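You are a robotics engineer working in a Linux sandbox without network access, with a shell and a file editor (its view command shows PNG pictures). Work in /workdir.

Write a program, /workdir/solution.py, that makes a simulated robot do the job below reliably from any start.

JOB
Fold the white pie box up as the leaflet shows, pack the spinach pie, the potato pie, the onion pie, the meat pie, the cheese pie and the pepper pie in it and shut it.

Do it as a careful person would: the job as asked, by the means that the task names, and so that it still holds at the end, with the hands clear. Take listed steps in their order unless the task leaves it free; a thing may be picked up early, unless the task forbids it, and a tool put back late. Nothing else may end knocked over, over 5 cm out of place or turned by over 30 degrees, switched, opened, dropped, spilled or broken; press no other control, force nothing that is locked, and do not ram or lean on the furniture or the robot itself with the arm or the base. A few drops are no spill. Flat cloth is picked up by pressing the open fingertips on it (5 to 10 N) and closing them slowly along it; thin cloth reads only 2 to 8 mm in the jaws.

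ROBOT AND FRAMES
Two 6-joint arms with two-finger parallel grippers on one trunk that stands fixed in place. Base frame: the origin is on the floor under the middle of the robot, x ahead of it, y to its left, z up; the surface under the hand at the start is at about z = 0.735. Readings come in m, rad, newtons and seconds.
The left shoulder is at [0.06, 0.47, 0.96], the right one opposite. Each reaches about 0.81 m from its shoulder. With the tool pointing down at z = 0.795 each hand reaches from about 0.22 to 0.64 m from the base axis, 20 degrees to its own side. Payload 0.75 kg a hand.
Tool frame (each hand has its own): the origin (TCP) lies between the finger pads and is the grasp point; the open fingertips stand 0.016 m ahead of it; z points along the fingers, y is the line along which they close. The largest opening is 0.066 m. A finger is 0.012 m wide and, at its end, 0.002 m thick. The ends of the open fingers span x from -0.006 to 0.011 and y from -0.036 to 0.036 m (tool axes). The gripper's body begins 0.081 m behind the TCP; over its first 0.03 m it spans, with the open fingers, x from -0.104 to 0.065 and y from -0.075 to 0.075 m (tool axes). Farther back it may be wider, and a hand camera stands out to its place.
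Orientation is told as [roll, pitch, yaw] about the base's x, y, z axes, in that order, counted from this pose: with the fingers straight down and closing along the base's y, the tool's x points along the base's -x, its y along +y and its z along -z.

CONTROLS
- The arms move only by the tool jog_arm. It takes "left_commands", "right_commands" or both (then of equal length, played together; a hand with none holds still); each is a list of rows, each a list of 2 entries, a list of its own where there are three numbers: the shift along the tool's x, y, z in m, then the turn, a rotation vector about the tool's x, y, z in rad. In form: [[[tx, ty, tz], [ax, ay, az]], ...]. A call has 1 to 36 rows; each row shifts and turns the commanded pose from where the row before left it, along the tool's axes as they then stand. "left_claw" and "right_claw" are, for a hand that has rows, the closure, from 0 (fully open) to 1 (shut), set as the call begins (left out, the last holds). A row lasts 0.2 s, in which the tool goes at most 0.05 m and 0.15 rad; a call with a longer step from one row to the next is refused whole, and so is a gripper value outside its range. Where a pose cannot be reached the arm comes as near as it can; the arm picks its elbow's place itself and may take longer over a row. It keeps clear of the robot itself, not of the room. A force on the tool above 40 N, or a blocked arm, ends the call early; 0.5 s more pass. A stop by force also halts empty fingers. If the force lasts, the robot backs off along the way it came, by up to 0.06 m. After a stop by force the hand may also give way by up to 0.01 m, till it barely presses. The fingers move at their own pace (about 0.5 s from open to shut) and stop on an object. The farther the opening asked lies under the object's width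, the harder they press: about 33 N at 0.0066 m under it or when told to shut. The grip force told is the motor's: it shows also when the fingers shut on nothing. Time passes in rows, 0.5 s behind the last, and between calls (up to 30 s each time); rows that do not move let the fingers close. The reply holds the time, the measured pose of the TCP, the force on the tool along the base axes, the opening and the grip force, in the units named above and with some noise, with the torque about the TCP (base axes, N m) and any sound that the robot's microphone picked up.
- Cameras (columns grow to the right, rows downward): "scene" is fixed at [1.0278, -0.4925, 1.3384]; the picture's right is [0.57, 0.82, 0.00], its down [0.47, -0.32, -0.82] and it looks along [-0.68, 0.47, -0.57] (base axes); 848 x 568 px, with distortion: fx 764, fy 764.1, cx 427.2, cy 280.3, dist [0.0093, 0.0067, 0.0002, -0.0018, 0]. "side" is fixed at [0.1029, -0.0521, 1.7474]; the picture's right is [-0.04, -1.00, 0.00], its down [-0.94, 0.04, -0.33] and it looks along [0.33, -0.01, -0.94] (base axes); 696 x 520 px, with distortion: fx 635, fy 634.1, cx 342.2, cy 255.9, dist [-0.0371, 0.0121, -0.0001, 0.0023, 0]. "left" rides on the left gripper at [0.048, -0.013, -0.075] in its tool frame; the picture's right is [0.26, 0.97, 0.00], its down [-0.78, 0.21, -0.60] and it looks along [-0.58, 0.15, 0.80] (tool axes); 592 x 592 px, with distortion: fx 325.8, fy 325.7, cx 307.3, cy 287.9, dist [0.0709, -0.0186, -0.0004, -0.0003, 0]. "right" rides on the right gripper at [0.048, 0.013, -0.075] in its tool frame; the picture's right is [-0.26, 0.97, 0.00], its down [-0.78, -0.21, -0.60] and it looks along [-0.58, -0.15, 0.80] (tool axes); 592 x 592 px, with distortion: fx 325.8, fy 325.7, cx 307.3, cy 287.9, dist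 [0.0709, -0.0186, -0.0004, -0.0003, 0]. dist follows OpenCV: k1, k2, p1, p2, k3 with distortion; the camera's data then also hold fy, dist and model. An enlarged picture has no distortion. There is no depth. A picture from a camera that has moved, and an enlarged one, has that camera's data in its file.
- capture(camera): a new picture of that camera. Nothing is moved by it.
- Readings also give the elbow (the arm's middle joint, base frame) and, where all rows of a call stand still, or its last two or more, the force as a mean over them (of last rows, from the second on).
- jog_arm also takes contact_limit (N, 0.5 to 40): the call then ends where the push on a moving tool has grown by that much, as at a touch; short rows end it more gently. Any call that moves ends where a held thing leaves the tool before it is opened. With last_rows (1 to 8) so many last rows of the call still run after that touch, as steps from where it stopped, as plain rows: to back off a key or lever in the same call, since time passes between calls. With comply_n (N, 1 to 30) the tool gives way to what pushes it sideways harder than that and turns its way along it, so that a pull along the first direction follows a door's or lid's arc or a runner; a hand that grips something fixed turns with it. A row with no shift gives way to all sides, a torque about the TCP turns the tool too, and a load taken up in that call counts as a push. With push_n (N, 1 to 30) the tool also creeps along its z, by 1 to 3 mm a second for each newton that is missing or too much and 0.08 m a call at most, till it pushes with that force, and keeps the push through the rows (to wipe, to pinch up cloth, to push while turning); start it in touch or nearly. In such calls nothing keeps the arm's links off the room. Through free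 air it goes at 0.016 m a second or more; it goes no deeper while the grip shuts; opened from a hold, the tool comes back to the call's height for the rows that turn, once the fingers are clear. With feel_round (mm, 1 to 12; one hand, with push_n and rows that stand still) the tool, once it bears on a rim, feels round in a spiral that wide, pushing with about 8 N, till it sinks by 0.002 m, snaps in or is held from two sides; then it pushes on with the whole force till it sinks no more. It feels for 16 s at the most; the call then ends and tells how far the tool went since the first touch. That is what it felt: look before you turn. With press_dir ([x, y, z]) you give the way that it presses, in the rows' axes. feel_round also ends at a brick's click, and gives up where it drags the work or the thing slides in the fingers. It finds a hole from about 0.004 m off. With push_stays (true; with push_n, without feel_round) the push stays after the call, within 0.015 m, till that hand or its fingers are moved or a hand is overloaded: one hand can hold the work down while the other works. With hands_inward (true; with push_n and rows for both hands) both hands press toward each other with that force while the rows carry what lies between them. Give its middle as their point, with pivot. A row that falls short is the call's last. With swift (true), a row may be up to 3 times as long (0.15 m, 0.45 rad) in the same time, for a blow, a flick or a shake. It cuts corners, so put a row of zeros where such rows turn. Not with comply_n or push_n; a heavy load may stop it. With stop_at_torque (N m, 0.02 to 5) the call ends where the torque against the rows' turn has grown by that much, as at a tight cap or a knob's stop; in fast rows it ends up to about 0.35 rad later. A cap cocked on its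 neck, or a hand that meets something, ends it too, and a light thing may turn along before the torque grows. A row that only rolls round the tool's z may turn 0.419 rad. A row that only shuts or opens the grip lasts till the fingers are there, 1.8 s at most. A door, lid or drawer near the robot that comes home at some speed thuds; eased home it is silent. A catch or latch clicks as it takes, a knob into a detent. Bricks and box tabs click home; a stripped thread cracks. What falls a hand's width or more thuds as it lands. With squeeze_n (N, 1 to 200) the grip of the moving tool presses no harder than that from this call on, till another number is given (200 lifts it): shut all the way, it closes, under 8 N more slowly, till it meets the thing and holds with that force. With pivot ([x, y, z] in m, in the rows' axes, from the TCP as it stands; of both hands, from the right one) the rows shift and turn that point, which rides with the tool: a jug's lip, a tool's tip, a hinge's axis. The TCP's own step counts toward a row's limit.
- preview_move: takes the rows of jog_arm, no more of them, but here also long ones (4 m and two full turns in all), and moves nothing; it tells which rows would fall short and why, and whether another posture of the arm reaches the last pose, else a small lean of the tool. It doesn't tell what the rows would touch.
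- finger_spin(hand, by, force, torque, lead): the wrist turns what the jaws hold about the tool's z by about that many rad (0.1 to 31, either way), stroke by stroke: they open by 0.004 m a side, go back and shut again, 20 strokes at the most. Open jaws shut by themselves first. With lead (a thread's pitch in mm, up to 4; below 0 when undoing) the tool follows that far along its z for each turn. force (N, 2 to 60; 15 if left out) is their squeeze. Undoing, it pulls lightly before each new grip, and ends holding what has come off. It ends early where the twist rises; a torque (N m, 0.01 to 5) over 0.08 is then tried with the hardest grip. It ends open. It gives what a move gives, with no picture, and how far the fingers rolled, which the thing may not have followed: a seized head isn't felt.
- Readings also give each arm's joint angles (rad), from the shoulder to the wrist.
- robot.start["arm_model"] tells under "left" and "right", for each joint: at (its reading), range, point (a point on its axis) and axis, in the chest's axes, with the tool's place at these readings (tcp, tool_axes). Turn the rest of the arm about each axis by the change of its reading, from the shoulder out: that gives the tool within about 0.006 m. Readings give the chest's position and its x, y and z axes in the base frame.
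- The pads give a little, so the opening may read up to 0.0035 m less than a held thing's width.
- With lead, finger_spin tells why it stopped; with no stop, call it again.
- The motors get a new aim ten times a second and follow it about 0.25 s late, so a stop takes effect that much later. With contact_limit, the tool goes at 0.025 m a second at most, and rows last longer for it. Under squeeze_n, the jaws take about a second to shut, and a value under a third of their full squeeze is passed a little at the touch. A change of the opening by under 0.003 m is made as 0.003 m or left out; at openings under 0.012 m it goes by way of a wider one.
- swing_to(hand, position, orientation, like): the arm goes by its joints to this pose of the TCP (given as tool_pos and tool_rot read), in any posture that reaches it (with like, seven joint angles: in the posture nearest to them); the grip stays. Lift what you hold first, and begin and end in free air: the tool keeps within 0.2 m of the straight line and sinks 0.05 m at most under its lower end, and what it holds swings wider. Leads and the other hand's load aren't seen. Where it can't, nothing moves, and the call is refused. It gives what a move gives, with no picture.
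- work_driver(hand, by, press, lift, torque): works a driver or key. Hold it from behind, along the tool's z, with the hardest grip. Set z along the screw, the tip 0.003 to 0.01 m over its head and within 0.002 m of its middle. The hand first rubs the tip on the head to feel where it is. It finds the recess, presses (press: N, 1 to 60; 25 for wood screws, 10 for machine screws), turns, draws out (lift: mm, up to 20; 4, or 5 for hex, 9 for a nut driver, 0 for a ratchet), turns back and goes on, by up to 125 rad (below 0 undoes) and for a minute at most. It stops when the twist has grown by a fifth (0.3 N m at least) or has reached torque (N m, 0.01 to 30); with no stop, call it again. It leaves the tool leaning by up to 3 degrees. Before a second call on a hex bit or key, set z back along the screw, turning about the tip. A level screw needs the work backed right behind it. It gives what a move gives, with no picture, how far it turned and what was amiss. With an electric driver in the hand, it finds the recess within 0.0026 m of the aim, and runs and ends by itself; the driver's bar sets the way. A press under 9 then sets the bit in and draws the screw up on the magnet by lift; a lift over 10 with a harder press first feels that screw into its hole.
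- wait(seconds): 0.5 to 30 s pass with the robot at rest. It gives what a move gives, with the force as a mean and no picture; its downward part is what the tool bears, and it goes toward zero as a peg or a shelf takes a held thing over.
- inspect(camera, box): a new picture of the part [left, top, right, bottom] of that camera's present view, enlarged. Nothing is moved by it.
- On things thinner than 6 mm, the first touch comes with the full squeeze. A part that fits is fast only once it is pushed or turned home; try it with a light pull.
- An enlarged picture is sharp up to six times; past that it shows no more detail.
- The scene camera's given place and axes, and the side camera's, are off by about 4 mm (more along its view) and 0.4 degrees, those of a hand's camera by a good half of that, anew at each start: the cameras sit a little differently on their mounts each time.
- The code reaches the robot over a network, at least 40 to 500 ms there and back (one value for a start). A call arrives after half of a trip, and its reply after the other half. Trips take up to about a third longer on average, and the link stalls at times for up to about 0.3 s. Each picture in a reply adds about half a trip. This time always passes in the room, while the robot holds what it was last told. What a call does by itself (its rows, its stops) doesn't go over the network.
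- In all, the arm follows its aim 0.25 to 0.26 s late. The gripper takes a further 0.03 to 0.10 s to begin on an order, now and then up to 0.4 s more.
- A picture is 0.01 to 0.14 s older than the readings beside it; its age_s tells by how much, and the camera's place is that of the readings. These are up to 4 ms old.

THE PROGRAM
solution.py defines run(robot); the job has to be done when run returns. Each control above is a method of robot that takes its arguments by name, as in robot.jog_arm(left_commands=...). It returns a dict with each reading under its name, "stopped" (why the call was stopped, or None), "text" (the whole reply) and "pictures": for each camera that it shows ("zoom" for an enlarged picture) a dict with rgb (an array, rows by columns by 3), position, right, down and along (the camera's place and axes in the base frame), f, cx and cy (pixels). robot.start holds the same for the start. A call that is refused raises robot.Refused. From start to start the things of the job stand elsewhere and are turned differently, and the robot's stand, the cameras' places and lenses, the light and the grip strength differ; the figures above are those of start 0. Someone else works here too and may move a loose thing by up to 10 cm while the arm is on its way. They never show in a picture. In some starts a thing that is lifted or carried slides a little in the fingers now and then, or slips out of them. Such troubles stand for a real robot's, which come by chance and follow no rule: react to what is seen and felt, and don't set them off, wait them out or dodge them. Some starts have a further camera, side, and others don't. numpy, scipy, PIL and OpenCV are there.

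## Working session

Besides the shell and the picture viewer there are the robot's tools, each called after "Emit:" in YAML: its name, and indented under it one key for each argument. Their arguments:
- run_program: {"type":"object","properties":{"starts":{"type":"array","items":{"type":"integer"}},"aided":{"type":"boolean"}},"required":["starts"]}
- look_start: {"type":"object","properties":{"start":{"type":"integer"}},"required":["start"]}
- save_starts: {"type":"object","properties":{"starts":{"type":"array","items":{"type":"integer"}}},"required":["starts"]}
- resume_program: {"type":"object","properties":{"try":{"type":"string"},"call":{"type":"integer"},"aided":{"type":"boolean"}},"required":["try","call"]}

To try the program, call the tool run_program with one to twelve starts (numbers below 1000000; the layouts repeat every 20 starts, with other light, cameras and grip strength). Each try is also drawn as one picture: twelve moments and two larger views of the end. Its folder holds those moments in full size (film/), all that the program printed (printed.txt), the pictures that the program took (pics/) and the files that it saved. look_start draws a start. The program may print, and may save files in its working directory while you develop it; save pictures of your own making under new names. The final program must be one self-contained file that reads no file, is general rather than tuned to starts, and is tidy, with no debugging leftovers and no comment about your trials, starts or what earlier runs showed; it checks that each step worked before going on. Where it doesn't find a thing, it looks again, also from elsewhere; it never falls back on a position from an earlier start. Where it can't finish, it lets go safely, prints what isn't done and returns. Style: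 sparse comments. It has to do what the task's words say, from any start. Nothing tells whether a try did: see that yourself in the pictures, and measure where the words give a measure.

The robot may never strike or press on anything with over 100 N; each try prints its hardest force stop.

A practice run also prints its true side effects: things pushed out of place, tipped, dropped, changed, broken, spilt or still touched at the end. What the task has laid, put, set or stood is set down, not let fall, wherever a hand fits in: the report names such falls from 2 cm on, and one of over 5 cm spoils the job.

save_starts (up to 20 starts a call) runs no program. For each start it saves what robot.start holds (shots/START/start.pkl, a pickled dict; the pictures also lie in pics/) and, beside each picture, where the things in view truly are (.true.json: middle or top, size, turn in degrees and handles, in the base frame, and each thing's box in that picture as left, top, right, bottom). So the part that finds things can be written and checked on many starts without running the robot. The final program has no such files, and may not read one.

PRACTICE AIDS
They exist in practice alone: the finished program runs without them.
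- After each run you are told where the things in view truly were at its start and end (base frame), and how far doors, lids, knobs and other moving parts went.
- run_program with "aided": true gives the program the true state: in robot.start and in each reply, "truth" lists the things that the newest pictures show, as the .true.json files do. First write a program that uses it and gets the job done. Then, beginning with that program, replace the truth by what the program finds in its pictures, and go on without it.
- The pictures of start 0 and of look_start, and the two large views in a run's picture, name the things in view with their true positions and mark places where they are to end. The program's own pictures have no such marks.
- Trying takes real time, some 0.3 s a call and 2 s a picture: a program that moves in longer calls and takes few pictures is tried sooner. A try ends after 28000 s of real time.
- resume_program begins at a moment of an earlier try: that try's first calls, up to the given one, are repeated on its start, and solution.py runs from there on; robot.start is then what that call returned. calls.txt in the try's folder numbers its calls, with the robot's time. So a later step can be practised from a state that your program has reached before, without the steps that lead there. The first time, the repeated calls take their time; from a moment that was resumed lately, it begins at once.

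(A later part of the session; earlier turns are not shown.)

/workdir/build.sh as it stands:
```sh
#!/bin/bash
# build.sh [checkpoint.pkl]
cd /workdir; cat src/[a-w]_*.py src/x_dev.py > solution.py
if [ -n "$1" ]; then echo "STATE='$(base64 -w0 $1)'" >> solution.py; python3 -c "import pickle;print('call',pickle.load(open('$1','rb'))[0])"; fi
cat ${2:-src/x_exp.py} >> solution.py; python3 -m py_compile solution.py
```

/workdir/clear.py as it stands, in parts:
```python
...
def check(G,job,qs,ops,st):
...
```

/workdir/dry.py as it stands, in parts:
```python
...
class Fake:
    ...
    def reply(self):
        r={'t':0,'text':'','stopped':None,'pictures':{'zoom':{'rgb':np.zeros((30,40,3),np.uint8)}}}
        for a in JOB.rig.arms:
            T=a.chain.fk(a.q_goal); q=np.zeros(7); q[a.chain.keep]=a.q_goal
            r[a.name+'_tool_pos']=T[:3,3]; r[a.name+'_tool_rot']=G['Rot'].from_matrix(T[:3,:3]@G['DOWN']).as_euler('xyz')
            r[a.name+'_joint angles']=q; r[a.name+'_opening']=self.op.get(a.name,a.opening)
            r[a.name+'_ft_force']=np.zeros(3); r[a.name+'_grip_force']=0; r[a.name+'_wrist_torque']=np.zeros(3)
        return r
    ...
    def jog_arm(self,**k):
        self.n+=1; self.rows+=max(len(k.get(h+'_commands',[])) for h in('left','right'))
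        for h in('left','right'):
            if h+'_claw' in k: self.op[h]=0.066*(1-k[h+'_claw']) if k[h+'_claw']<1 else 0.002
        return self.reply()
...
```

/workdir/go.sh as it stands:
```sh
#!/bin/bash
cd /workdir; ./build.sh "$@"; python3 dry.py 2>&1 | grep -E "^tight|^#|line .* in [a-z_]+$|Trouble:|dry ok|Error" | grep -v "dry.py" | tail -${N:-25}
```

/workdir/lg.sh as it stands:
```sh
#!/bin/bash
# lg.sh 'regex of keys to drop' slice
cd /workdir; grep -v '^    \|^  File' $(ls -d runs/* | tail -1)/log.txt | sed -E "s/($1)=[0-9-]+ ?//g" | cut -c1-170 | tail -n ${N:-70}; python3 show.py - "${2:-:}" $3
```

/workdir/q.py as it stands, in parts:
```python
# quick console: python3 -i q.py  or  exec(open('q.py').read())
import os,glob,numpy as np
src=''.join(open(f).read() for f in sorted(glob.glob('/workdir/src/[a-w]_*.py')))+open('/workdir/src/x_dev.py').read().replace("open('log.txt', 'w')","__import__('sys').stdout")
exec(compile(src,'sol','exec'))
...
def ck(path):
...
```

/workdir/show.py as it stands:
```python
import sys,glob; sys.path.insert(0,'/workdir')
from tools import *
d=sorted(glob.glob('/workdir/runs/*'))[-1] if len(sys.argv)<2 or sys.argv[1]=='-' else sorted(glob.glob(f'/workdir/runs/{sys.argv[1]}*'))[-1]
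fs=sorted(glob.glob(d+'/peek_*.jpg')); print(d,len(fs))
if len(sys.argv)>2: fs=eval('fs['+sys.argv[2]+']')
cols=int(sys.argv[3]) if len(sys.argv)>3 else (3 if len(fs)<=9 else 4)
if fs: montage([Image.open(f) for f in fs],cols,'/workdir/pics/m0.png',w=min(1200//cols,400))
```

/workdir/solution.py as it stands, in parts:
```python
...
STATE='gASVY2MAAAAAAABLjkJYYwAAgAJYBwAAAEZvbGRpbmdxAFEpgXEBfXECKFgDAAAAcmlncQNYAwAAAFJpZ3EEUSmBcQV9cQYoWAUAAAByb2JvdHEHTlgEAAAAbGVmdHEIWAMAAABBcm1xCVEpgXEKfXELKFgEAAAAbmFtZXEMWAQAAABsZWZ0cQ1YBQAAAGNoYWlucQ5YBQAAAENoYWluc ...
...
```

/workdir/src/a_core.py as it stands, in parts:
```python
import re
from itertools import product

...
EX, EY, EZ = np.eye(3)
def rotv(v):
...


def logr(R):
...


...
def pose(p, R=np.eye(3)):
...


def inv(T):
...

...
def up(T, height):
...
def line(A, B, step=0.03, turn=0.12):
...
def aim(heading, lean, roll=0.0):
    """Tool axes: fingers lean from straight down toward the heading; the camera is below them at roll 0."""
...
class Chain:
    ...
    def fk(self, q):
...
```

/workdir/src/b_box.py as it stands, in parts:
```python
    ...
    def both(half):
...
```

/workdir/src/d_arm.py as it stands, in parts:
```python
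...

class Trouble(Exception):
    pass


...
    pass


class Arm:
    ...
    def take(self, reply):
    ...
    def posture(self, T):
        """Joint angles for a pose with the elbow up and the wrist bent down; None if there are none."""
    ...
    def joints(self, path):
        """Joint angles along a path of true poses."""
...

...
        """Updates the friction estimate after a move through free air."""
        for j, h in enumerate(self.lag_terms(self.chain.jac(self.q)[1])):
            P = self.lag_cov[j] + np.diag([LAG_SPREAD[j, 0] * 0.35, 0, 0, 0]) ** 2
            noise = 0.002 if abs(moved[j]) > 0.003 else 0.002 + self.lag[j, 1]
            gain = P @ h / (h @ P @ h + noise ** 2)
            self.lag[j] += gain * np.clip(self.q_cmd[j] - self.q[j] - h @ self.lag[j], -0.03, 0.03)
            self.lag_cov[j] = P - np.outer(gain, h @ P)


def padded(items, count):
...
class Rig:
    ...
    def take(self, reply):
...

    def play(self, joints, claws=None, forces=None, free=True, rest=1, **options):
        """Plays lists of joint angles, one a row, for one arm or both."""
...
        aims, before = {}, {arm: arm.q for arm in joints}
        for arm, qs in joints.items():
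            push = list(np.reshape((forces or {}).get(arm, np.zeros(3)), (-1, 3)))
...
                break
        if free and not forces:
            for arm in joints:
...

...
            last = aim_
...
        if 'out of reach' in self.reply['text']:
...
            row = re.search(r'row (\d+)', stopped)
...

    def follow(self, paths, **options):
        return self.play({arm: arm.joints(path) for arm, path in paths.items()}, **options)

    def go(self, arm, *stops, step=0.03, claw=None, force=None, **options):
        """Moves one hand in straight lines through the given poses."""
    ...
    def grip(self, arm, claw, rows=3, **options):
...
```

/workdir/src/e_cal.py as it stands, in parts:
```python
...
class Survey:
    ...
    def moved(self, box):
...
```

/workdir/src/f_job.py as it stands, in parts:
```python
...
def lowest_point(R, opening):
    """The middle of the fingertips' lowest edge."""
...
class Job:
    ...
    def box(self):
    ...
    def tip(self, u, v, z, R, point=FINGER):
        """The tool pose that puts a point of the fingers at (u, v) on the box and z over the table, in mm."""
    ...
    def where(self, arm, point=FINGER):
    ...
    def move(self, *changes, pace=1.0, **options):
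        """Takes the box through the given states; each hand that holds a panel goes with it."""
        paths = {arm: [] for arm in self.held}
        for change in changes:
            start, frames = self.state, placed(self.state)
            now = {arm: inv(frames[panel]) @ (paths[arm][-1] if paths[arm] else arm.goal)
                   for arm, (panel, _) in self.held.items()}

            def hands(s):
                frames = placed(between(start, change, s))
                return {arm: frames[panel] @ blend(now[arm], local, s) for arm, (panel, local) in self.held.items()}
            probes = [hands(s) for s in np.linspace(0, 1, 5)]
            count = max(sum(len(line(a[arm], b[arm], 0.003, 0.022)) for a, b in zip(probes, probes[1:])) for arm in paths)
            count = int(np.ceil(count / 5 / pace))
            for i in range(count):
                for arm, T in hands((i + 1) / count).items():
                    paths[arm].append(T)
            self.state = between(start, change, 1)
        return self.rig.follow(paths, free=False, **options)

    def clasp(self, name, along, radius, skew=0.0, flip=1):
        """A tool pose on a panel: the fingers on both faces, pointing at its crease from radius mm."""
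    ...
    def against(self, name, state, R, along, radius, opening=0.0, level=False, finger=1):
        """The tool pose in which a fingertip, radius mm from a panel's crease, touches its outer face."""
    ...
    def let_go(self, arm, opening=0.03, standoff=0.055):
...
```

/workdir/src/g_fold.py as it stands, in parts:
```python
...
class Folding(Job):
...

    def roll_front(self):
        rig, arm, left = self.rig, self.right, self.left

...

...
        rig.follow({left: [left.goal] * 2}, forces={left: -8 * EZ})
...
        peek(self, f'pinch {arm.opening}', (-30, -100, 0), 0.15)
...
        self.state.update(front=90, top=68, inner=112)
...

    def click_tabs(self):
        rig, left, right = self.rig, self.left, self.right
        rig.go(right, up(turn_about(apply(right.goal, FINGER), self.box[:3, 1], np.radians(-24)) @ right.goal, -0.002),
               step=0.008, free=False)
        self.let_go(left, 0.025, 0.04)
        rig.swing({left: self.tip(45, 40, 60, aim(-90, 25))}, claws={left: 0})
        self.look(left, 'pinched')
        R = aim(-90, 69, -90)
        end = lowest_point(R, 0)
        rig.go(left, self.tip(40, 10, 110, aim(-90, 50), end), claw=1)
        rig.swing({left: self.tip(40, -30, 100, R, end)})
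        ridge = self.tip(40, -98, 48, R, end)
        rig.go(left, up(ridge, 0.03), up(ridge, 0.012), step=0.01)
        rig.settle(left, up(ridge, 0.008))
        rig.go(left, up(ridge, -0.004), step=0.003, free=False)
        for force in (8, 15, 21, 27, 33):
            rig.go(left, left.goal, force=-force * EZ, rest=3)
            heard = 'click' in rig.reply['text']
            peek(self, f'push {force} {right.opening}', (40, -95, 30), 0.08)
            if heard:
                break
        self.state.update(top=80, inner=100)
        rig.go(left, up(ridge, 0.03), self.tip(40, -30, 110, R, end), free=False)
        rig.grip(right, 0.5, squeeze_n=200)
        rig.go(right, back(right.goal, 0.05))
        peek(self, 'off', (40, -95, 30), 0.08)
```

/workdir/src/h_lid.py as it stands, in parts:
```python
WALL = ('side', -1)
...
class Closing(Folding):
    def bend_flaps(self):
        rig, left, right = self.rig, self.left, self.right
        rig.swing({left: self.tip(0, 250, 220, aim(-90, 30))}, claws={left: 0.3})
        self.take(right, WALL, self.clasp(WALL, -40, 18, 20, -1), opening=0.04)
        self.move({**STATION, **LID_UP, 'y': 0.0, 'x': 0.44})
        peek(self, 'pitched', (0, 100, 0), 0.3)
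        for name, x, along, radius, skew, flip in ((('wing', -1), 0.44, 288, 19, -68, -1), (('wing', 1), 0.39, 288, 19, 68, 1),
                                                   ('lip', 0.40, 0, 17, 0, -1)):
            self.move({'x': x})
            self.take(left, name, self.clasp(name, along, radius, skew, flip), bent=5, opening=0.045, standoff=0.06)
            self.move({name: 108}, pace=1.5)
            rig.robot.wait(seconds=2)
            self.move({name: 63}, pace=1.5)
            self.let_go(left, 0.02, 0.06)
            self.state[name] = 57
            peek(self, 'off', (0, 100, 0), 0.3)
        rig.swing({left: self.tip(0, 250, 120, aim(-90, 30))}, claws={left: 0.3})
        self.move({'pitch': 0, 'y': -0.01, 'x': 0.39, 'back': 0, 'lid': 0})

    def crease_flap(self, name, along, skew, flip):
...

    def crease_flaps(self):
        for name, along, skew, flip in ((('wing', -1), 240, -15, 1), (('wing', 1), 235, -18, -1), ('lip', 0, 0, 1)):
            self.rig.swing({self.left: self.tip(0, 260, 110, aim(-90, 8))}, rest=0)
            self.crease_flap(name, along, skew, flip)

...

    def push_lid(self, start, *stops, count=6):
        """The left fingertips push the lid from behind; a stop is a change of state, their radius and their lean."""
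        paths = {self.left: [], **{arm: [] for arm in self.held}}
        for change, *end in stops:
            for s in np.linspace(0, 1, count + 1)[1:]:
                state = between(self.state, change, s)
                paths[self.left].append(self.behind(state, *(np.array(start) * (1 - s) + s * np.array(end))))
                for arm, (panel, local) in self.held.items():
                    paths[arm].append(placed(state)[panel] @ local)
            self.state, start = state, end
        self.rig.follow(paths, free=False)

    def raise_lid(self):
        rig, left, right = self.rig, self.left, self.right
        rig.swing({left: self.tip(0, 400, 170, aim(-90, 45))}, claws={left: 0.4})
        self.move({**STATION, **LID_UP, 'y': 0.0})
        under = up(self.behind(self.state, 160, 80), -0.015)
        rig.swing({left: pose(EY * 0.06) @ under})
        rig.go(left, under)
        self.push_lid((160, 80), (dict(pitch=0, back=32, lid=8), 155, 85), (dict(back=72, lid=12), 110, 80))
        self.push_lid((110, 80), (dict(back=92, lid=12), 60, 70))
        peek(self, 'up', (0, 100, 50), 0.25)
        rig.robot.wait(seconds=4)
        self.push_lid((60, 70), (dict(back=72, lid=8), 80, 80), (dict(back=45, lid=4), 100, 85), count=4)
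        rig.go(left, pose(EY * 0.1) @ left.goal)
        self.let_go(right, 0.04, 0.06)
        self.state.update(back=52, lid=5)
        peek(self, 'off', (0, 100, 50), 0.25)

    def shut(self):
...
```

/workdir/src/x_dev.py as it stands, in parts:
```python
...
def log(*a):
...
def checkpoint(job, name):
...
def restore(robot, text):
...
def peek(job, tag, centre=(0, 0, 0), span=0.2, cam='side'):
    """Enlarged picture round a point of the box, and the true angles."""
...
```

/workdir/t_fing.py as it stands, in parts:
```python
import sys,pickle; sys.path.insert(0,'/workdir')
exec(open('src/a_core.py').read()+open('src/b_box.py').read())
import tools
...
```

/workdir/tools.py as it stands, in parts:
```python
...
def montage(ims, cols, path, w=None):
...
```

View /workdir/pics/m0.png

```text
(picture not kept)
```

```bash
cd /workdir
python3 - <<'EOF'
s=open('src/d_arm.py').read()
a=s.index("    def play(self"); b=s.index("    def follow(self")
s=s[:a]+'''    def play(self, joints, claws=None, forces=None, free=True, rest=1, **options):
        """Plays lists of joint angles, one a row, for one arm or both."""
        count = max(len(qs) for qs in joints.values()) + rest
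        aims, before = {}, {arm: arm.q for arm in joints}
        for arm, qs in joints.items():
            push = list(np.reshape((forces or {}).get(arm, np.zeros(3)), (-1, 3)))
            aims[arm] = arm.aims(padded(qs, count), padded(push, count))
        options.update({arm.name + '_claw': float(c) for arm, c in (claws or {}).items()})
        waiting = [{arm: aims[arm][i] for arm in joints} for i in range(count)]
        for _ in range(20):
            waiting = self.send(waiting, options)
            if not waiting:
                break
        if free and not forces:
            for arm in joints:
                arm.learn(arm.q - before[arm])

    def send(self, waiting, options):
        """Sends one call's worth of joint aims and gives back those that are still to be played."""
        last, steps = {arm: arm.q_cmd for arm in waiting[0]}, []
        for aim_ in waiting:
            jumps = [inv(arm.chain.fk(last[arm])) @ arm.chain.fk(q) for arm, q in aim_.items()]
            parts = max(len(line(np.eye(4), D, 0.043, 0.13)) for D in jumps)
            steps += [{arm: last[arm] + (q - last[arm]) * (k + 1) / parts for arm, q in aim_.items()} for k in range(parts)]
            last = aim_
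        rows, poses = {}, {}
        for arm in last:
            poses[arm] = [arm.cmd] + [arm.chain.fk(step[arm]) for step in steps[:36]]
            moves = [inv(A) @ B for A, B in zip(poses[arm], poses[arm][1:])]
            rows[arm.name + '_commands'] = [[D[:3, 3].tolist(), logr(D[:3, :3]).tolist()] for D in moves]
        self.take(self.robot.jog_arm(**rows, **options))
        stopped = str(self.reply['stopped'] or '')
        if 'out of reach' in self.reply['text']:
            log('short:', [l for l in self.reply['text'].splitlines() if 'out of reach' in l])
        for arm in last:
            arm.cmd, arm.q_cmd = (arm.read.copy(), arm.q.copy()) if stopped else (poses[arm][-1], steps[:36][-1][arm])
        if not stopped:
            return steps[36:]
        log('stopped:', stopped[:120])
        if 'left the tool' in stopped:
            row = re.search(r'row (\\d+)', stopped)
            return steps[min(int(row.group(1)) if row else 1, len(steps)) - 1:]
        for arm in last:
            arm.q_goal = arm.q.copy()
        raise Blocked('a hand ran into something')

'''+s[b:]
s=s.replace("    def learn(self):","    def learn(self, moved):").replace("abs(self.moved[j])","abs(moved[j])")
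s=s.replace("class Trouble(Exception):\n    pass\n","class Trouble(Exception):\n    pass\n\n\nclass Blocked(Trouble):\n    pass\n")
open('src/d_arm.py','w').write(s)
s=open('src/a_core.py').read().replace("from itertools import product","import re\nfrom itertools import product")
open('src/a_core.py','w').write(s)

s=open('src/g_fold.py').read()
a=s.index("    def roll_front(self):"); b=s.index("    def click_tabs(self):")
s=s[:a]+'''    def roll_front(self):
        rig, arm, left = self.rig, self.right, self.left

        def push(front, bend, lean, radius=27):
            state = {**self.state, 'front': front, 'top': bend * 0.75, 'inner': bend * 0.25}
            return self.against('inner', state, self.box[:3, :3] @ aim(90, lean, 90), -40, radius, 0.036)

        def astride(v, z):
            return self.tip(-40, v, z, aim(90, 0, 90))
        rig.follow({left: [left.goal] * 2}, forces={left: -8 * EZ})
        start = pose(self.box[:3, :3] @ [0, -0.012, 0]) @ push(self.state['front'] - 4, 0, 40, 36)
        rig.go(arm, up(start, 0.05), start, claw=1 - 36 / 66)
        path = [push(f, 0, 40 - (f - 40) / 10, 36 - (f - 40) / 5.5) for f in np.linspace(self.state['front'], 90, 6)]
        path += [push(90, b, 35 - b / 3) for b in (15, 30, 45, 60)]
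        rig.follow({arm: path + line(path[-1], astride(-84, 50), 0.006, 0.08)}, free=False)
        peek(self, 'over', (-30, -100, 0), 0.15)
        rig.go(arm, astride(-84, 28), step=0.006, free=False)
        peek(self, 'half', (-30, -100, 0), 0.15)
        rig.go(arm, astride(-84, 9), step=0.006, free=False)
        peek(self, 'down', (-30, -100, 0), 0.15); log(self.where(arm))
        rig.go(arm, astride(-93.1, 9), step=0.003, claw=1, squeeze_n=30, free=False, rest=4)
        peek(self, f'pinch {arm.opening}', (-30, -100, 0), 0.15)
        rig.grip(arm, 1 - 13 / 66, rows=1)
        rig.go(arm, astride(-93.1, 24), step=0.006, free=False)
        rig.grip(arm, 1, squeeze_n=6, rows=7)
        self.state.update(front=90, top=68, inner=112)
        peek(self, f'light {arm.opening}', (-30, -100, 0), 0.15)

'''+s[b:]
open('src/g_fold.py','w').write(s)
EOF
cat > src/x_exp.py <<'EOF'


def experiment(robot):
    job = self = restore(robot, STATE); job.__class__ = Closing; rig = job.rig
    right, left = self.right, self.left
    self.roll_front()
    self.click_tabs()
    checkpoint(job, 'g')
EOF
./go.sh runs/046_start13/ck_e.pkl; sed -n 3,6p runs/067_start13/log.txt | cut -c1-200
```

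```text
call 142
dry ok 26 calls 155 rows
@ 149 b100 heel-=91 side-=90 inner=20 top=60 ear-=100 front=91 ear+=99 x=411.0 y=59.0 yaw=0.0 z -2 tilt 0
stopped: stopped in row 5 (right hand): the held thing left the tool; the commanded pose is now the measured one
@ 151 b135 0.0302 heel-=91 side-=90 inner=16 top=97 ear-=91 front=91 ear+=93 x=411.0 y=60.0 yaw=0.0 z -2 tilt 0
stopped: stopped in row 4 (right hand): the held thing left the tool; the commanded pose is now the measured one
```

Emit:
resume_program:
  try: "046_start13"
  call: 142
  aided: true

```text
start 13: the program ran to its end; ended at 330 s after 40 calls; force stops 0; side effects: none; picture: runs/068_start13/film.png
truly, at the start (base frame, m): white pie box middle [0.437, 0.024, 0.736], turned -1.0 degrees; spinach pie middle [0.407, -0.229, 0.75], turned -99.0 degrees; white pie box inside top [0.437, 0.026, 0.738], turned -1.0 degrees; potato pie middle [0.487, -0.234, 0.75], turned -90.0 degrees; onion pie middle [0.567, -0.239, 0.75], turned -81.0 degrees; meat pie middle [0.406, -0.31, 0.75], turned -99.0 degrees; cheese pie middle [0.486, -0.314, 0.75], turned -90.0 degrees; pepper pie middle [0.566, -0.319, 0.75], turned -81.0 degrees; pierced wind cover middle [0.432, -0.455, 0.77], turned -90.0 degrees; baking tray middle [0.488, -0.274, 0.739], turned -93.0 degrees; bowl grommet middle [0.337, -0.45, 0.755], turned -90.0 degrees; brass shaft sleeve middle [0.332, -0.53, 0.775], turned -90.0 degrees; clay pipe bowl middle [0.412, -0.555, 0.772], turned -90.0 degrees; white pie box inner wall middle [0.433, -0.143, 0.736], turned to 0.0 degrees (shut 90.0, open 0.0); white pie box left side middle [0.323, 0.027, 0.736], turned to 0.0 degrees (shut 90.0, open 0.0); white pie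 box wall top middle [0.433, -0.119, 0.736], turned to 0.0 degrees (shut 90.0, open 0.0)
truly, at the end (base frame, m): white pie box middle [0.4, 0.055, 0.737], turned -1.0 degrees; spinach pie middle [0.407, -0.229, 0.75], turned -99.0 degrees; white pie box inside top [0.4, 0.057, 0.738], turned -1.0 degrees; potato pie middle [0.487, -0.234, 0.75], turned -90.0 degrees; onion pie middle [0.567, -0.239, 0.75], turned -81.0 degrees; meat pie middle [0.406, -0.31, 0.75], turned -99.0 degrees; cheese pie middle [0.486, -0.314, 0.75], turned -90.0 degrees; pepper pie middle [0.566, -0.319, 0.75], turned -81.0 degrees; white pie box left front ear middle [0.33, -0.039, 0.762], turned to 86.2 degrees (shut 90.0, open 0.0); white pie box inner wall middle [0.398, -0.047, 0.784], turned to 57.1 degrees (shut 90.0, open 0.0); white pie box wall top middle [0.397, -0.068, 0.773], turned to 52.6 degrees (shut 90.0, open 0.0); white pie box front wall middle [0.398, -0.055, 0.753], turned to 51.1 degrees (shut 90.0, open 0.0); white pie box right side middle [0.494, 0.053, 0.758], turned to 81.3 degrees (shut 90.0, open 0.0); white pie box left side middle [0.305, 0.057, 0.758], turned to 81.9 degrees (shut 90.0, open 0.0); white pie box right front ear middle [0.466, -0.043, 0.762], turned to 82.4 degrees (shut 90.0, open 0.0); white pie box right back ear middle [0.472, 0.143, 0.761], turned to 98.7 degrees (shut 90.0, open 0.0)
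truly, parts that move: white pie box inner wall turns from 90 (shut) to 0 (open) degrees: 0 at the start, 0 to 109.6 on the way, 57.1 at the end; white pie box left side turns from 90 (shut) to 0 (open) degrees: 0 at the start, 0 to 90.7 on the way, 81.9 at the end; white pie box wall top turns from 90 (shut) to 0 (open) degrees: 0 at the start, 0 to 97.7 on the way, 52.6 at the end; white pie box left back ear turns from 90 (shut) to 0 (open) degrees: 91.1 at the start, 91.1 to 91.1 on the way, 91.1 at the end; white pie box left front ear turns from 90 (shut) to 0 (open) degrees: 86.8 at the start, 86.2 to 94.5 on the way, 86.2 at the end; white pie box front wall turns from 90 (shut) to 0 (open) degrees: 41.4 at the start, 41.4 to 90.8 on the way, 51.1 at the end; white pie box back wall turns from 90 (shut) to 0 (open) degrees: 0 at the start, 0 to 0.3 on the way, 0.2 at the end; white pie box right front ear turns from 90 (shut) to 0 (open) degrees: 82.4 at the start, 82.4 to 98.4 on the way, 82.4 at the end
```

```bash
cd /workdir && ./lg.sh 'heel.' -16:
```

```text
@ 146 over side-=90 inner=20 top=50 ear-=94 front=91 ear+=98 x=412.0 y=61.0 yaw=1.1 z -2 tilt 0
@ 148 half side-=90 inner=18 top=96 ear-=90 front=88 ear+=91 x=412.0 y=61.0 yaw=1.1 z -2 tilt 0
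@ 150 down side-=90 inner=46 top=98 ear-=90 front=88 ear+=90 x=412.0 y=61.0 yaw=1.1 z -2 tilt 0
[-39.1 -81.2  14.3]
@ 152 pinch 0.0081 side-=91 inner=110 top=71 ear-=90 front=90 ear+=90 x=411.0 y=61.0 yaw=0.8 z -2 tilt 0
@ 156 light 0.0122 side-=91 inner=102 top=71 ear-=90 front=89 ear+=90 x=408.0 y=57.0 yaw=-1.1 z 0 tilt 1
look 161 pinched x=409.0 y=56.0 yaw=-0.8 front=89 top=71 inner=102 ear-=90 ear+=90 side+=88 side-=90 0
@ 170 push 8 0.0122 side-=88 inner=102 top=71 ear-=90 front=89 ear+=90 side+=88 x=410.0 y=55.0 yaw=-0.3 z 2 tilt 1
@ 172 push 15 0.0119 side-=88 inner=102 top=71 ear-=90 front=89 ear+=90 side+=88 x=410.0 y=55.0 yaw=-0.3 z 0 tilt 0
@ 174 push 21 0.0119 side-=88 inner=102 top=72 ear-=90 front=89 ear+=90 side+=88 x=410.0 y=55.0 yaw=-0.3 z 0 tilt 0
@ 176 push 27 0.0119 side-=88 inner=101 top=72 ear-=90 front=89 ear+=90 side+=88 x=410.0 y=55.0 yaw=-0.3 z 0 tilt 0
@ 178 push 33 0.0119 side-=88 inner=101 top=72 ear-=90 front=89 ear+=90 side+=88 x=410.0 y=55.0 yaw=-0.3 z 0 tilt 0
@ 182 off side-=82 inner=57 top=53 ear-=86 front=51 ear+=82 side+=81 x=400.0 y=55.0 yaw=-1.1 z 1 tilt 0
CHECKPOINT g 182
/workdir/runs/068_start13 11
```

```bash
cd /workdir && cat > t_q.py <<'EOF'
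exec(open('q.py').read()); import clear
j=ck('runs/060_start13/ck_pushed.pkl'); j.state.update(x=.41,y=.055)
R = aim(-90, 69, -90); end = lowest_point(R, 0)
for lean in (0,10,18,24):
  for uR,uL in ((-40,40),(-50,50),(-60,55)):
    TR=j.tip(uR,-93.1,12,rotv(EY*np.radians(-lean))@aim(90,0,90))
    out=[]
    for TL in (j.tip(uL,-98,48,R,end),j.tip(uL,-30,100,R,end),j.tip(uL,-98,78,R,end)):
      qs={j.left:j.left.posture(TL),j.right:j.right.posture(TR)}
      if any(q is None for q in qs.values()): out.append(None); continue
      c=clear.check(globals(),j,qs,{j.left:0,j.right:.009},j.state)
      out.append({k:round(v*1000) for k,v in c.items() if v<.02 or k=='hands'})
    print(lean,uR,uL,out)
EOF
python3 t_q.py
```

```text
0 -40 40 [{'ltab': 15, 'lbox': 15, 'hands': -6}, {'hands': 33}, {'lbox': 15, 'hands': -13}]
0 -50 50 [{'ltab': 15, 'lbox': 5, 'hands': 0}, {'hands': 38}, {'lbox': 5, 'hands': 0}]
0 -60 55 [{'ltab': 15, 'lbox': 0, 'hands': 15}, {'hands': 38}, {'lbox': 2, 'hands': 1}]
10 -40 40 [{'ltab': 15, 'lbox': 15, 'hands': -1}, {'hands': 44}, {'lbox': 15, 'hands': -3}]
10 -50 50 [{'ltab': 15, 'lbox': 5, 'hands': 17}, {'hands': 46}, {'lbox': 5, 'hands': 12}]
10 -60 55 [{'ltab': 15, 'lbox': 0, 'hands': 32}, {'hands': 50}, {'lbox': 2, 'hands': 17}]
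18 -40 40 [{'ltab': 15, 'lbox': 15, 'hands': 12}, {'hands': 52}, {'lbox': 15, 'hands': 12}]
18 -50 50 [{'ltab': 15, 'lbox': 5, 'hands': 32}, {'hands': 58}, {'lbox': 5, 'hands': 24}]
18 -60 55 [{'ltab': 15, 'lbox': 0, 'hands': 39}, {'hands': 65}, {'lbox': 2, 'hands': 34}]
24 -40 40 [{'ltab': 15, 'lbox': 15, 'hands': 23}, {'hands': 60}, {'lbox': 15, 'hands': 23}]
24 -50 50 [{'ltab': 15, 'lbox': 5, 'hands': 38}, {'hands': 68}, {'lbox': 5, 'hands': 36}]
24 -60 55 [{'ltab': 15, 'lbox': 0, 'hands': 46}, {'hands': 77}, {'lbox': 2, 'hands': 37}]
```

```bash
cd /workdir && python3 - <<'EOF'
s=open('src/g_fold.py').read()
s=s.replace("self.box[:3, :3] @ aim(90, lean, 90), -40, radius, 0.036)","self.box[:3, :3] @ aside @ aim(90, lean, 90), -55, radius, 0.036)")
s=s.replace("return self.tip(-40, v, z, aim(90, 0, 90))","return self.tip(-48 - (z - 9) / 3, v, z, aside @ aim(90, 0, 90))")
s=s.replace("        rig, arm, left = self.rig, self.right, self.left\n\n        def push","        rig, arm, left = self.rig, self.right, self.left\n        aside = rotv(EY * np.radians(-18))\n\n        def push")
a=s.index("        rig.go(arm, astride(-93.1, 9)"); b=s.index("        self.let_go(left, 0.025, 0.04)")
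s=s[:a]+'''        rig.go(arm, astride(-93.1, 9), step=0.003, claw=1, squeeze_n=12, free=False, rest=5)
        peek(self, f'pinch {arm.opening}', (-30, -100, 0), 0.15)
        if arm.opening > 0.0105:
            rig.grip(arm, 1 - (arm.opening + 0.004) / 0.066, rows=1)
            rig.grip(arm, 1, squeeze_n=200, rows=4)
            peek(self, f'hard {arm.opening}', (-30, -100, 0), 0.15)
            rig.grip(arm, 1 - 13 / 66, rows=1)
            rig.grip(arm, 1, squeeze_n=12, rows=7)
            peek(self, f'light {arm.opening}', (-30, -100, 0), 0.15)
        self.state.update(front=90, top=68, inner=112)

    def click_tabs(self):
        rig, left, right = self.rig, self.left, self.right
'''+s[b:]
s=s.replace("""            rig.go(left, left.goal, force=-force * EZ, rest=3)
""","""            rig.follow({left: [left.goal], right: [right.goal]}, forces={left: -force * EZ, right: -12 * EZ}, rest=3)
""").replace("peek(self, f'push {force} {right.opening}'","peek(self, f'push {force} {right.opening} {rig.reply[\"right_grip_force\"]} {self.where(right)} {self.where(left, end)}'")
open('src/g_fold.py','w').write(s)
EOF
./go.sh runs/046_start13/ck_e.pkl
```

```text
call 142
tight roll_front:921 experiment:1282 {'jump': np.float64(0.34)}
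tight roll_front:924 experiment:1282 {'rsing': 1, 'jump': np.float64(0.85)}
dry ok 22 calls 139 rows
```

Emit:
resume_program:
  try: "046_start13"
  call: 142
  aided: true

```text
start 13: the program ran to its end; ended at 326 s after 35 calls; force stops 0; side effects: none; picture: runs/069_start13/film.png
truly, at the start (base frame, m): white pie box middle [0.437, 0.024, 0.736], turned -1.0 degrees; spinach pie middle [0.407, -0.229, 0.75], turned -99.0 degrees; white pie box inside top [0.437, 0.026, 0.738], turned -1.0 degrees; potato pie middle [0.487, -0.234, 0.75], turned -90.0 degrees; onion pie middle [0.567, -0.239, 0.75], turned -81.0 degrees; meat pie middle [0.406, -0.31, 0.75], turned -99.0 degrees; cheese pie middle [0.486, -0.314, 0.75], turned -90.0 degrees; pepper pie middle [0.566, -0.319, 0.75], turned -81.0 degrees; pierced wind cover middle [0.432, -0.455, 0.77], turned -90.0 degrees; baking tray middle [0.488, -0.274, 0.739], turned -93.0 degrees; bowl grommet middle [0.337, -0.45, 0.755], turned -90.0 degrees; brass shaft sleeve middle [0.332, -0.53, 0.775], turned -90.0 degrees; clay pipe bowl middle [0.412, -0.555, 0.772], turned -90.0 degrees; white pie box inner wall middle [0.433, -0.143, 0.736], turned to 0.0 degrees (shut 90.0, open 0.0); white pie box left side middle [0.323, 0.027, 0.736], turned to 0.0 degrees (shut 90.0, open 0.0); white pie box wall top middle [0.433, -0.119, 0.736], turned to 0.0 degrees (shut 90.0, open 0.0)
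truly, at the end (base frame, m): white pie box middle [0.411, 0.057, 0.737], turned 0.0 degrees; spinach pie middle [0.407, -0.229, 0.75], turned -99.0 degrees; white pie box inside top [0.411, 0.058, 0.738], turned 0.0 degrees; potato pie middle [0.487, -0.234, 0.75], turned -90.0 degrees; onion pie middle [0.567, -0.239, 0.75], turned -81.0 degrees; meat pie middle [0.406, -0.31, 0.75], turned -99.0 degrees; cheese pie middle [0.486, -0.314, 0.75], turned -90.0 degrees; pepper pie middle [0.566, -0.319, 0.75], turned -81.0 degrees; white pie box left front ear middle [0.346, -0.037, 0.758], turned to 89.6 degrees (shut 90.0, open 0.0); white pie box wall top middle [0.411, -0.037, 0.78], turned to 81.4 degrees (shut 90.0, open 0.0); white pie box inner wall middle [0.411, -0.033, 0.759], turned to 97.6 degrees (shut 90.0, open 0.0); white pie box front wall middle [0.411, -0.04, 0.758], turned to 89.4 degrees (shut 90.0, open 0.0); white pie box right side middle [0.503, 0.057, 0.758], turned to 88.8 degrees (shut 90.0, open 0.0); white pie box left side middle [0.319, 0.057, 0.758], turned to 90.2 degrees (shut 90.0, open 0.0); white pie box right front ear middle [0.475, -0.037, 0.759], turned to 89.5 degrees (shut 90.0, open 0.0); white pie box right back ear middle [0.479, 0.146, 0.758], turned to 98.7 degrees (shut 90.0, open 0.0)
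truly, parts that move: white pie box inner wall turns from 90 (shut) to 0 (open) degrees: 0 at the start, 0 to 109.4 on the way, 97.6 at the end; white pie box left side turns from 90 (shut) to 0 (open) degrees: 0 at the start, 0 to 90.5 on the way, 90.2 at the end; white pie box wall top turns from 90 (shut) to 0 (open) degrees: 0 at the start, 0 to 98.3 on the way, 81.4 at the end; white pie box left back ear turns from 90 (shut) to 0 (open) degrees: 91.1 at the start, 91.1 to 91.1 on the way, 91.1 at the end; white pie box left front ear turns from 90 (shut) to 0 (open) degrees: 86.8 at the start, 86.6 to 97.5 on the way, 89.6 at the end; white pie box front wall turns from 90 (shut) to 0 (open) degrees: 41.4 at the start, 41.4 to 90.9 on the way, 89.4 at the end; white pie box back wall turns from 90 (shut) to 0 (open) degrees: 0 at the start, 0 to 0.1 on the way, 0.1 at the end; white pie box right front ear turns from 90 (shut) to 0 (open) degrees: 82.4 at the start, 82.4 to 99.2 on the way, 89.5 at the end
```

```bash
cd /workdir && ./lg.sh 'heel.' -16:
```

```text
@ 146 over side-=90 inner=19 top=56 ear-=97 front=91 ear+=99 x=411.0 y=59.0 yaw=0.0 z -2 tilt 0
@ 148 half side-=90 inner=22 top=98 ear-=92 front=91 ear+=93 x=411.0 y=59.0 yaw=0.0 z -2 tilt 0
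@ 150 down side-=90 inner=49 top=98 ear-=91 front=91 ear+=92 x=411.0 y=59.0 yaw=0.0 z -2 tilt 0
[-50.  -82.1  10.6]
@ 152 pinch 0.0241 side-=90 inner=62 top=96 ear-=90 front=88 ear+=90 x=408.0 y=56.0 yaw=-1.1 z -1 tilt 0
@ 155 hard 0.0081 side-=90 inner=109 top=71 ear-=90 front=90 ear+=90 x=409.0 y=58.0 yaw=0.0 z -1 tilt 0
@ 158 light 0.0084 side-=90 inner=109 top=71 ear-=90 front=90 ear+=90 x=409.0 y=57.0 yaw=-0.3 z -1 tilt 0
look 162 pinched x=410.0 y=56.0 yaw=0.0 front=90 top=71 inner=109 ear-=90 ear+=90 side+=88 side-=90 0
@ 171 push 8 0.0084 22.1 [-47.1 -96.6  11. ] [ 41.5 -99.6  45.4] side-=90 inner=101 top=79 ear-=90 front=90 ear+=90 side+=89 x=411.0 y=54.0 yaw=0.0 z 1 tilt 0
# 172 ['heard: click, click']
@ 173 push 15 0.0084 22.3 [-47.  -96.6  10.8] [ 41.5 -99.5  45.1] side-=90 inner=100 top=81 ear-=90 front=90 ear+=90 side+=89 x=411.0 y=54.0 yaw=0.0 z 0 tilt 0
@ 177 off side-=90 inner=98 top=81 ear-=90 front=89 ear+=90 side+=89 x=411.0 y=57.0 yaw=0.0 z 1 tilt 0
CHECKPOINT g 177
/workdir/runs/069_start13 9
```

```bash
cd /workdir
python3 - <<'EOF'
s=open('src/g_fold.py').read()
s=s.replace("self.box[:3, :3] @ aside @ aim(90, lean, 90), -55, radius, 0.036)","self.box[:3, :3] @ aim(90, lean, 90), -45, radius, 0.036)")
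s=s.replace("        aside = rotv(EY * np.radians(-18))\n","")
s=s.replace("return self.tip(-48 - (z - 9) / 3, v, z, aside @ aim(90, 0, 90))","return self.tip(-48, v, z, aim(0, aside, 0))").replace("def astride(v, z):","def astride(v, z, aside=18):")
a=s.index("        rig.follow({arm: path + line(path[-1], astride(-84, 50)"); b=s.index("        self.state.update(front=90, top=68, inner=112)")
s=s[:a]+'''        rig.follow({arm: path + line(path[-1], astride(-84, 50, 3), 0.006, 0.08)}, free=False)
        rig.go(arm, astride(-84, 9), step=0.006, free=False)
        peek(self, 'down', (-30, -100, 0), 0.15); log(self.where(arm))
        rig.go(arm, astride(-93.1, 9), step=0.003, claw=1, squeeze_n=40, free=False, rest=4)
        peek(self, f'pinch {arm.opening}', (-30, -100, 0), 0.15)
        rig.grip(arm, 1 - 13 / 66, rows=1)
        rig.grip(arm, 1, squeeze_n=12, rows=7)
        peek(self, f'light {arm.opening}', (-30, -100, 0), 0.15)
'''+s[b:]
s=s.replace("""        rig.grip(right, 0.5, squeeze_n=200)
""","""        rig.go(right, pose([0, -0.055, 0.001]) @ right.goal, step=0.015, free=False)
        self.state['y'] -= 0.055
        rig.grip(right, 0.6, squeeze_n=200)
""")
open('src/g_fold.py','w').write(s)
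s=open('src/h_lid.py').read()
s=s.replace("self.clasp(WALL, -40, 18, 20, -1), opening=0.04)","self.clasp(WALL, 55, 18, 25, -1), opening=0.04)")
s=s.replace("""        self.move({'pitch': 0, 'y': -0.01, 'x': 0.39, 'back': 0, 'lid': 0})
""","""        self.move({'pitch': 0, 'y': -0.01, 'x': 0.39, 'back': 0, 'lid': 0, 'rise': 0})
        self.let_go(right, 0.03, 0.04)
""")
s=s.replace("""    def crease_flaps(self):
""","""    def crease_flaps(self):
        self.take(self.right, WALL, self.clasp(WALL, -35, 18, 25, -1), opening=0.04)
""")
s=s.replace("def push_lid(self, start, *stops, count=6):","def push_lid(self, start, *stops, count=6, **options):").replace("self.rig.follow(paths, free=False)","self.rig.follow(paths, free=False, **options)")
s=s.replace("(dict(pitch=0, back=32, lid=8), 155, 85), (dict(back=72, lid=12), 110, 80))\n        self.push_lid((110, 80), (dict(back=92, lid=12), 60, 70))",
"(dict(pitch=0, back=32, lid=8), 155, 85))\n        self.push_lid((155, 85), (dict(back=72, lid=10), 110, 80), (dict(back=92, lid=10), 60, 70), forces={right: -5 * EZ})")
open('src/h_lid.py','w').write(s)
EOF
cat > src/x_exp.py <<'EOF'


def experiment(robot):
    job = self = restore(robot, STATE); job.__class__ = Closing; rig = job.rig
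    right, left = self.right, self.left
    self.roll_front()
    self.click_tabs()
    checkpoint(job, 'g')
    self.bend_flaps()
    self.crease_flaps()
    self.look(left, 'flaps')
    checkpoint(job, 'i')
    self.raise_lid()
    self.look(right, 'raised')
    checkpoint(job, 'j')
    self.shut()
EOF
python3 -c "
exec(open('q.py').read())
print(aim(90,0,90).round(2), aim(0,0,0).round(2), aim(0,0,180).round(2),(rotv(EY*np.radians(-18))@aim(90,0,90)).round(2), aim(0,18,0).round(2))"
./go.sh runs/046_start13/ck_e.pkl
```

```text
[[-1.  0.  0.]
 [ 0.  1.  0.]
 [ 0.  0. -1.]] [[-1.  0.  0.]
 [ 0.  1.  0.]
 [ 0.  0. -1.]] [[ 1.  0.  0.]
 [ 0. -1.  0.]
 [ 0.  0. -1.]] [[-0.9  0.   0.3]
 [ 0.   1.   0. ]
 [-0.3  0.  -0.9]] [[-0.9  0.   0.3]
 [ 0.   1.   0. ]
 [-0.3  0.  -0.9]]
call 142
tight take:751 bend_flaps:975 {'lstand': 10}
tight take:754 bend_flaps:975 {'lstand': 9}
tight push_lid:1028 raise_lid:1041 {'lbox': -23}
tight shut:1052 experiment:1288 {'rtray': 7}
dry ok 120 calls 817 rows
```

Emit:
resume_program:
  try: "046_start13"
  call: 142
  aided: true

```text
start 13: the program ran to its end; ended at 287 s after 4 calls; force stops 1, the hardest at 53 N; side effects: pie box inner is still touched; pie box left side is still touched; picture: runs/070_start13/film.png
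truly, at the start (base frame, m): white pie box middle [0.437, 0.024, 0.736], turned -1.0 degrees; spinach pie middle [0.407, -0.229, 0.75], turned -99.0 degrees; white pie box inside top [0.437, 0.026, 0.738], turned -1.0 degrees; potato pie middle [0.487, -0.234, 0.75], turned -90.0 degrees; onion pie middle [0.567, -0.239, 0.75], turned -81.0 degrees; meat pie middle [0.406, -0.31, 0.75], turned -99.0 degrees; cheese pie middle [0.486, -0.314, 0.75], turned -90.0 degrees; pepper pie middle [0.566, -0.319, 0.75], turned -81.0 degrees; pierced wind cover middle [0.432, -0.455, 0.77], turned -90.0 degrees; baking tray middle [0.488, -0.274, 0.739], turned -93.0 degrees; bowl grommet middle [0.337, -0.45, 0.755], turned -90.0 degrees; brass shaft sleeve middle [0.332, -0.53, 0.775], turned -90.0 degrees; clay pipe bowl middle [0.412, -0.555, 0.772], turned -90.0 degrees; white pie box inner wall middle [0.433, -0.143, 0.736], turned to 0.0 degrees (shut 90.0, open 0.0); white pie box left side middle [0.323, 0.027, 0.736], turned to 0.0 degrees (shut 90.0, open 0.0); white pie box wall top middle [0.433, -0.119, 0.736], turned to 0.0 degrees (shut 90.0, open 0.0)
truly, at the end (base frame, m): white pie box middle [0.412, 0.061, 0.736], turned 1.0 degrees; spinach pie middle [0.407, -0.229, 0.75], turned -99.0 degrees; white pie box inside top [0.412, 0.063, 0.738], turned 1.0 degrees; potato pie middle [0.487, -0.234, 0.75], turned -90.0 degrees; onion pie middle [0.567, -0.239, 0.75], turned -81.0 degrees; meat pie middle [0.406, -0.31, 0.75], turned -99.0 degrees; cheese pie middle [0.486, -0.314, 0.75], turned -90.0 degrees; pepper pie middle [0.566, -0.319, 0.75], turned -81.0 degrees; white pie box left back ear middle [0.344, 0.153, 0.758], turned to 91.1 degrees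 (shut 90.0, open 0.0); white pie box left front ear middle [0.349, -0.033, 0.758], turned to 88.4 degrees (shut 90.0, open 0.0); white pie box inner wall middle [0.413, -0.027, 0.781], turned to 15.2 degrees (shut 90.0, open 0.0); white pie box left side middle [0.321, 0.06, 0.758], turned to 90.7 degrees (shut 90.0, open 0.0); white pie box wall top middle [0.413, -0.05, 0.777], turned to 92.3 degrees (shut 90.0, open 0.0); white pie box front wall middle [0.413, -0.045, 0.756], turned to 64.3 degrees (shut 90.0, open 0.0); white pie box back wall middle [0.41, 0.18, 0.737], turned to 0.0 degrees (shut 90.0, open 0.0); white pie box right front ear middle [0.478, -0.03, 0.759], turned to 92.1 degrees (shut 90.0, open 0.0)
truly, parts that move: white pie box inner wall turns from 90 (shut) to 0 (open) degrees: 0 at the start, 0 to 18.9 on the way, 15.2 at the end; white pie box left side turns from 90 (shut) to 0 (open) degrees: 0 at the start, 0 to 90.7 on the way, 90.7 at the end; white pie box wall top turns from 90 (shut) to 0 (open) degrees: 0 at the start, 0 to 93 on the way, 92.3 at the end; white pie box left back ear turns from 90 (shut) to 0 (open) degrees: 91.1 at the start, 91.1 to 91.1 on the way, 91.1 at the end; white pie box left front ear turns from 90 (shut) to 0 (open) degrees: 86.8 at the start, 86.6 to 88.6 on the way, 88.4 at the end; white pie box front wall turns from 90 (shut) to 0 (open) degrees: 41.4 at the start, 41.4 to 64.8 on the way, 64.3 at the end; white pie box back wall turns from 90 (shut) to 0 (open) degrees: 0 at the start, 0 to 0 on the way, 0 at the end; white pie box right front ear turns from 90 (shut) to 0 (open) degrees: 82.4 at the start, 82.4 to 92.5 on the way, 92.1 at the end
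EXC
```

```bash
cd /workdir && ./lg.sh 'heel.|ear.' -16:
```

```text
stopped: stopped in row 8 (right hand): the force on the tool passed its limit at 53 N (the readings are from after the stop); th
Traceback (most recent call last):
<run_path>.Blocked: a hand ran into something

/workdir/runs/070_start13 0
```

View /workdir/pics/m0.png

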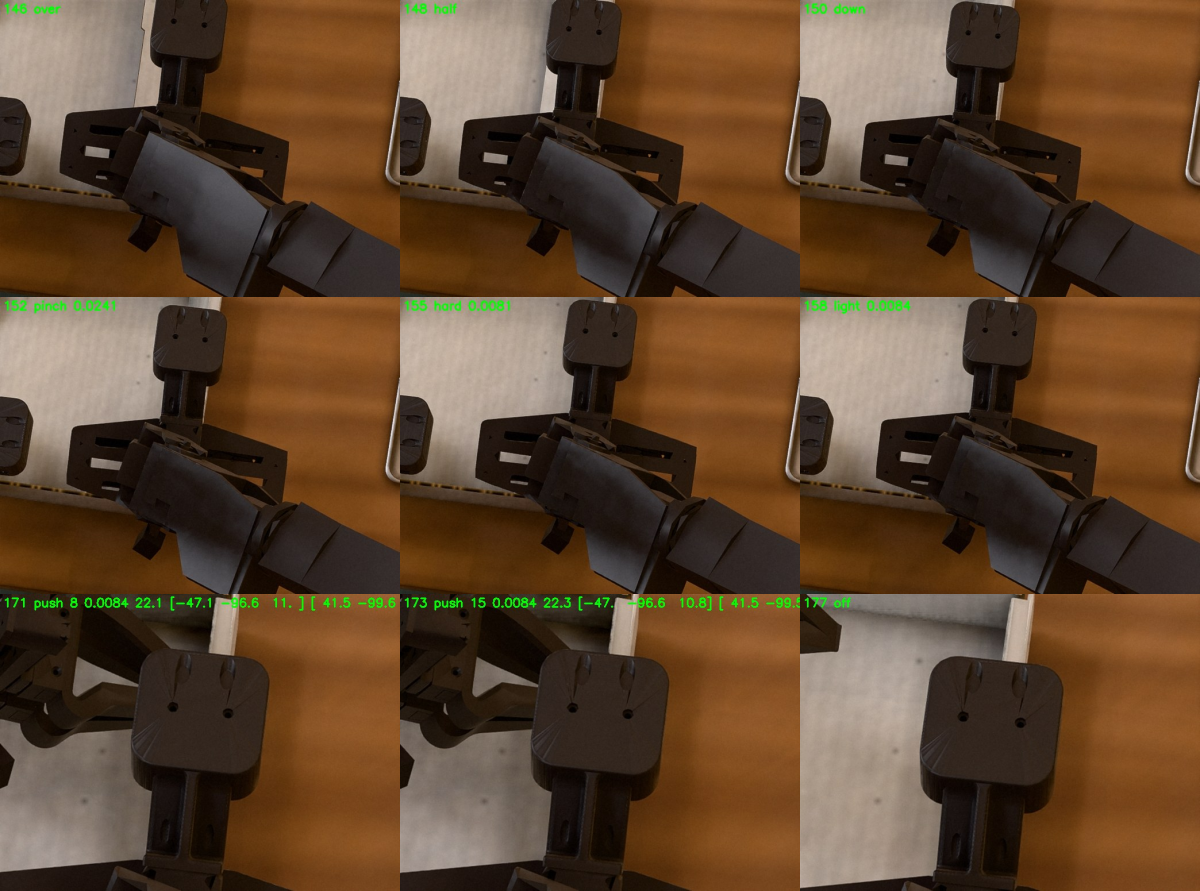

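```bash
cd /workdir && ls runs/070_start13/film; tail -5 runs/070_start13/calls.txt; python3 -c "
from tools import *
import glob
fs=sorted(glob.glob('runs/070_start13/film/*'))
ims=[Image.open(f) for f in fs if f.endswith('png') or f.endswith('jpg')]
print([i.size for i in ims][:3])
montage(ims[-8:],4,'pics/m0.png',w=300)"
```

```text
00_278s.png
01_278s.png
02_278s.png
03_278s.png
04_278s.png
05_278s.png
06_287s.png
07_287s.png
08_287s.png
09_287s.png
10_287s.png
11_287s.png
142 277.9 s inspect
143 279.2 s jog_arm
144 280.9 s jog_arm
145 284.5 s jog_arm
146 286.7 s jog_arm
[(640, 400), (640, 400), (640, 400)]
```

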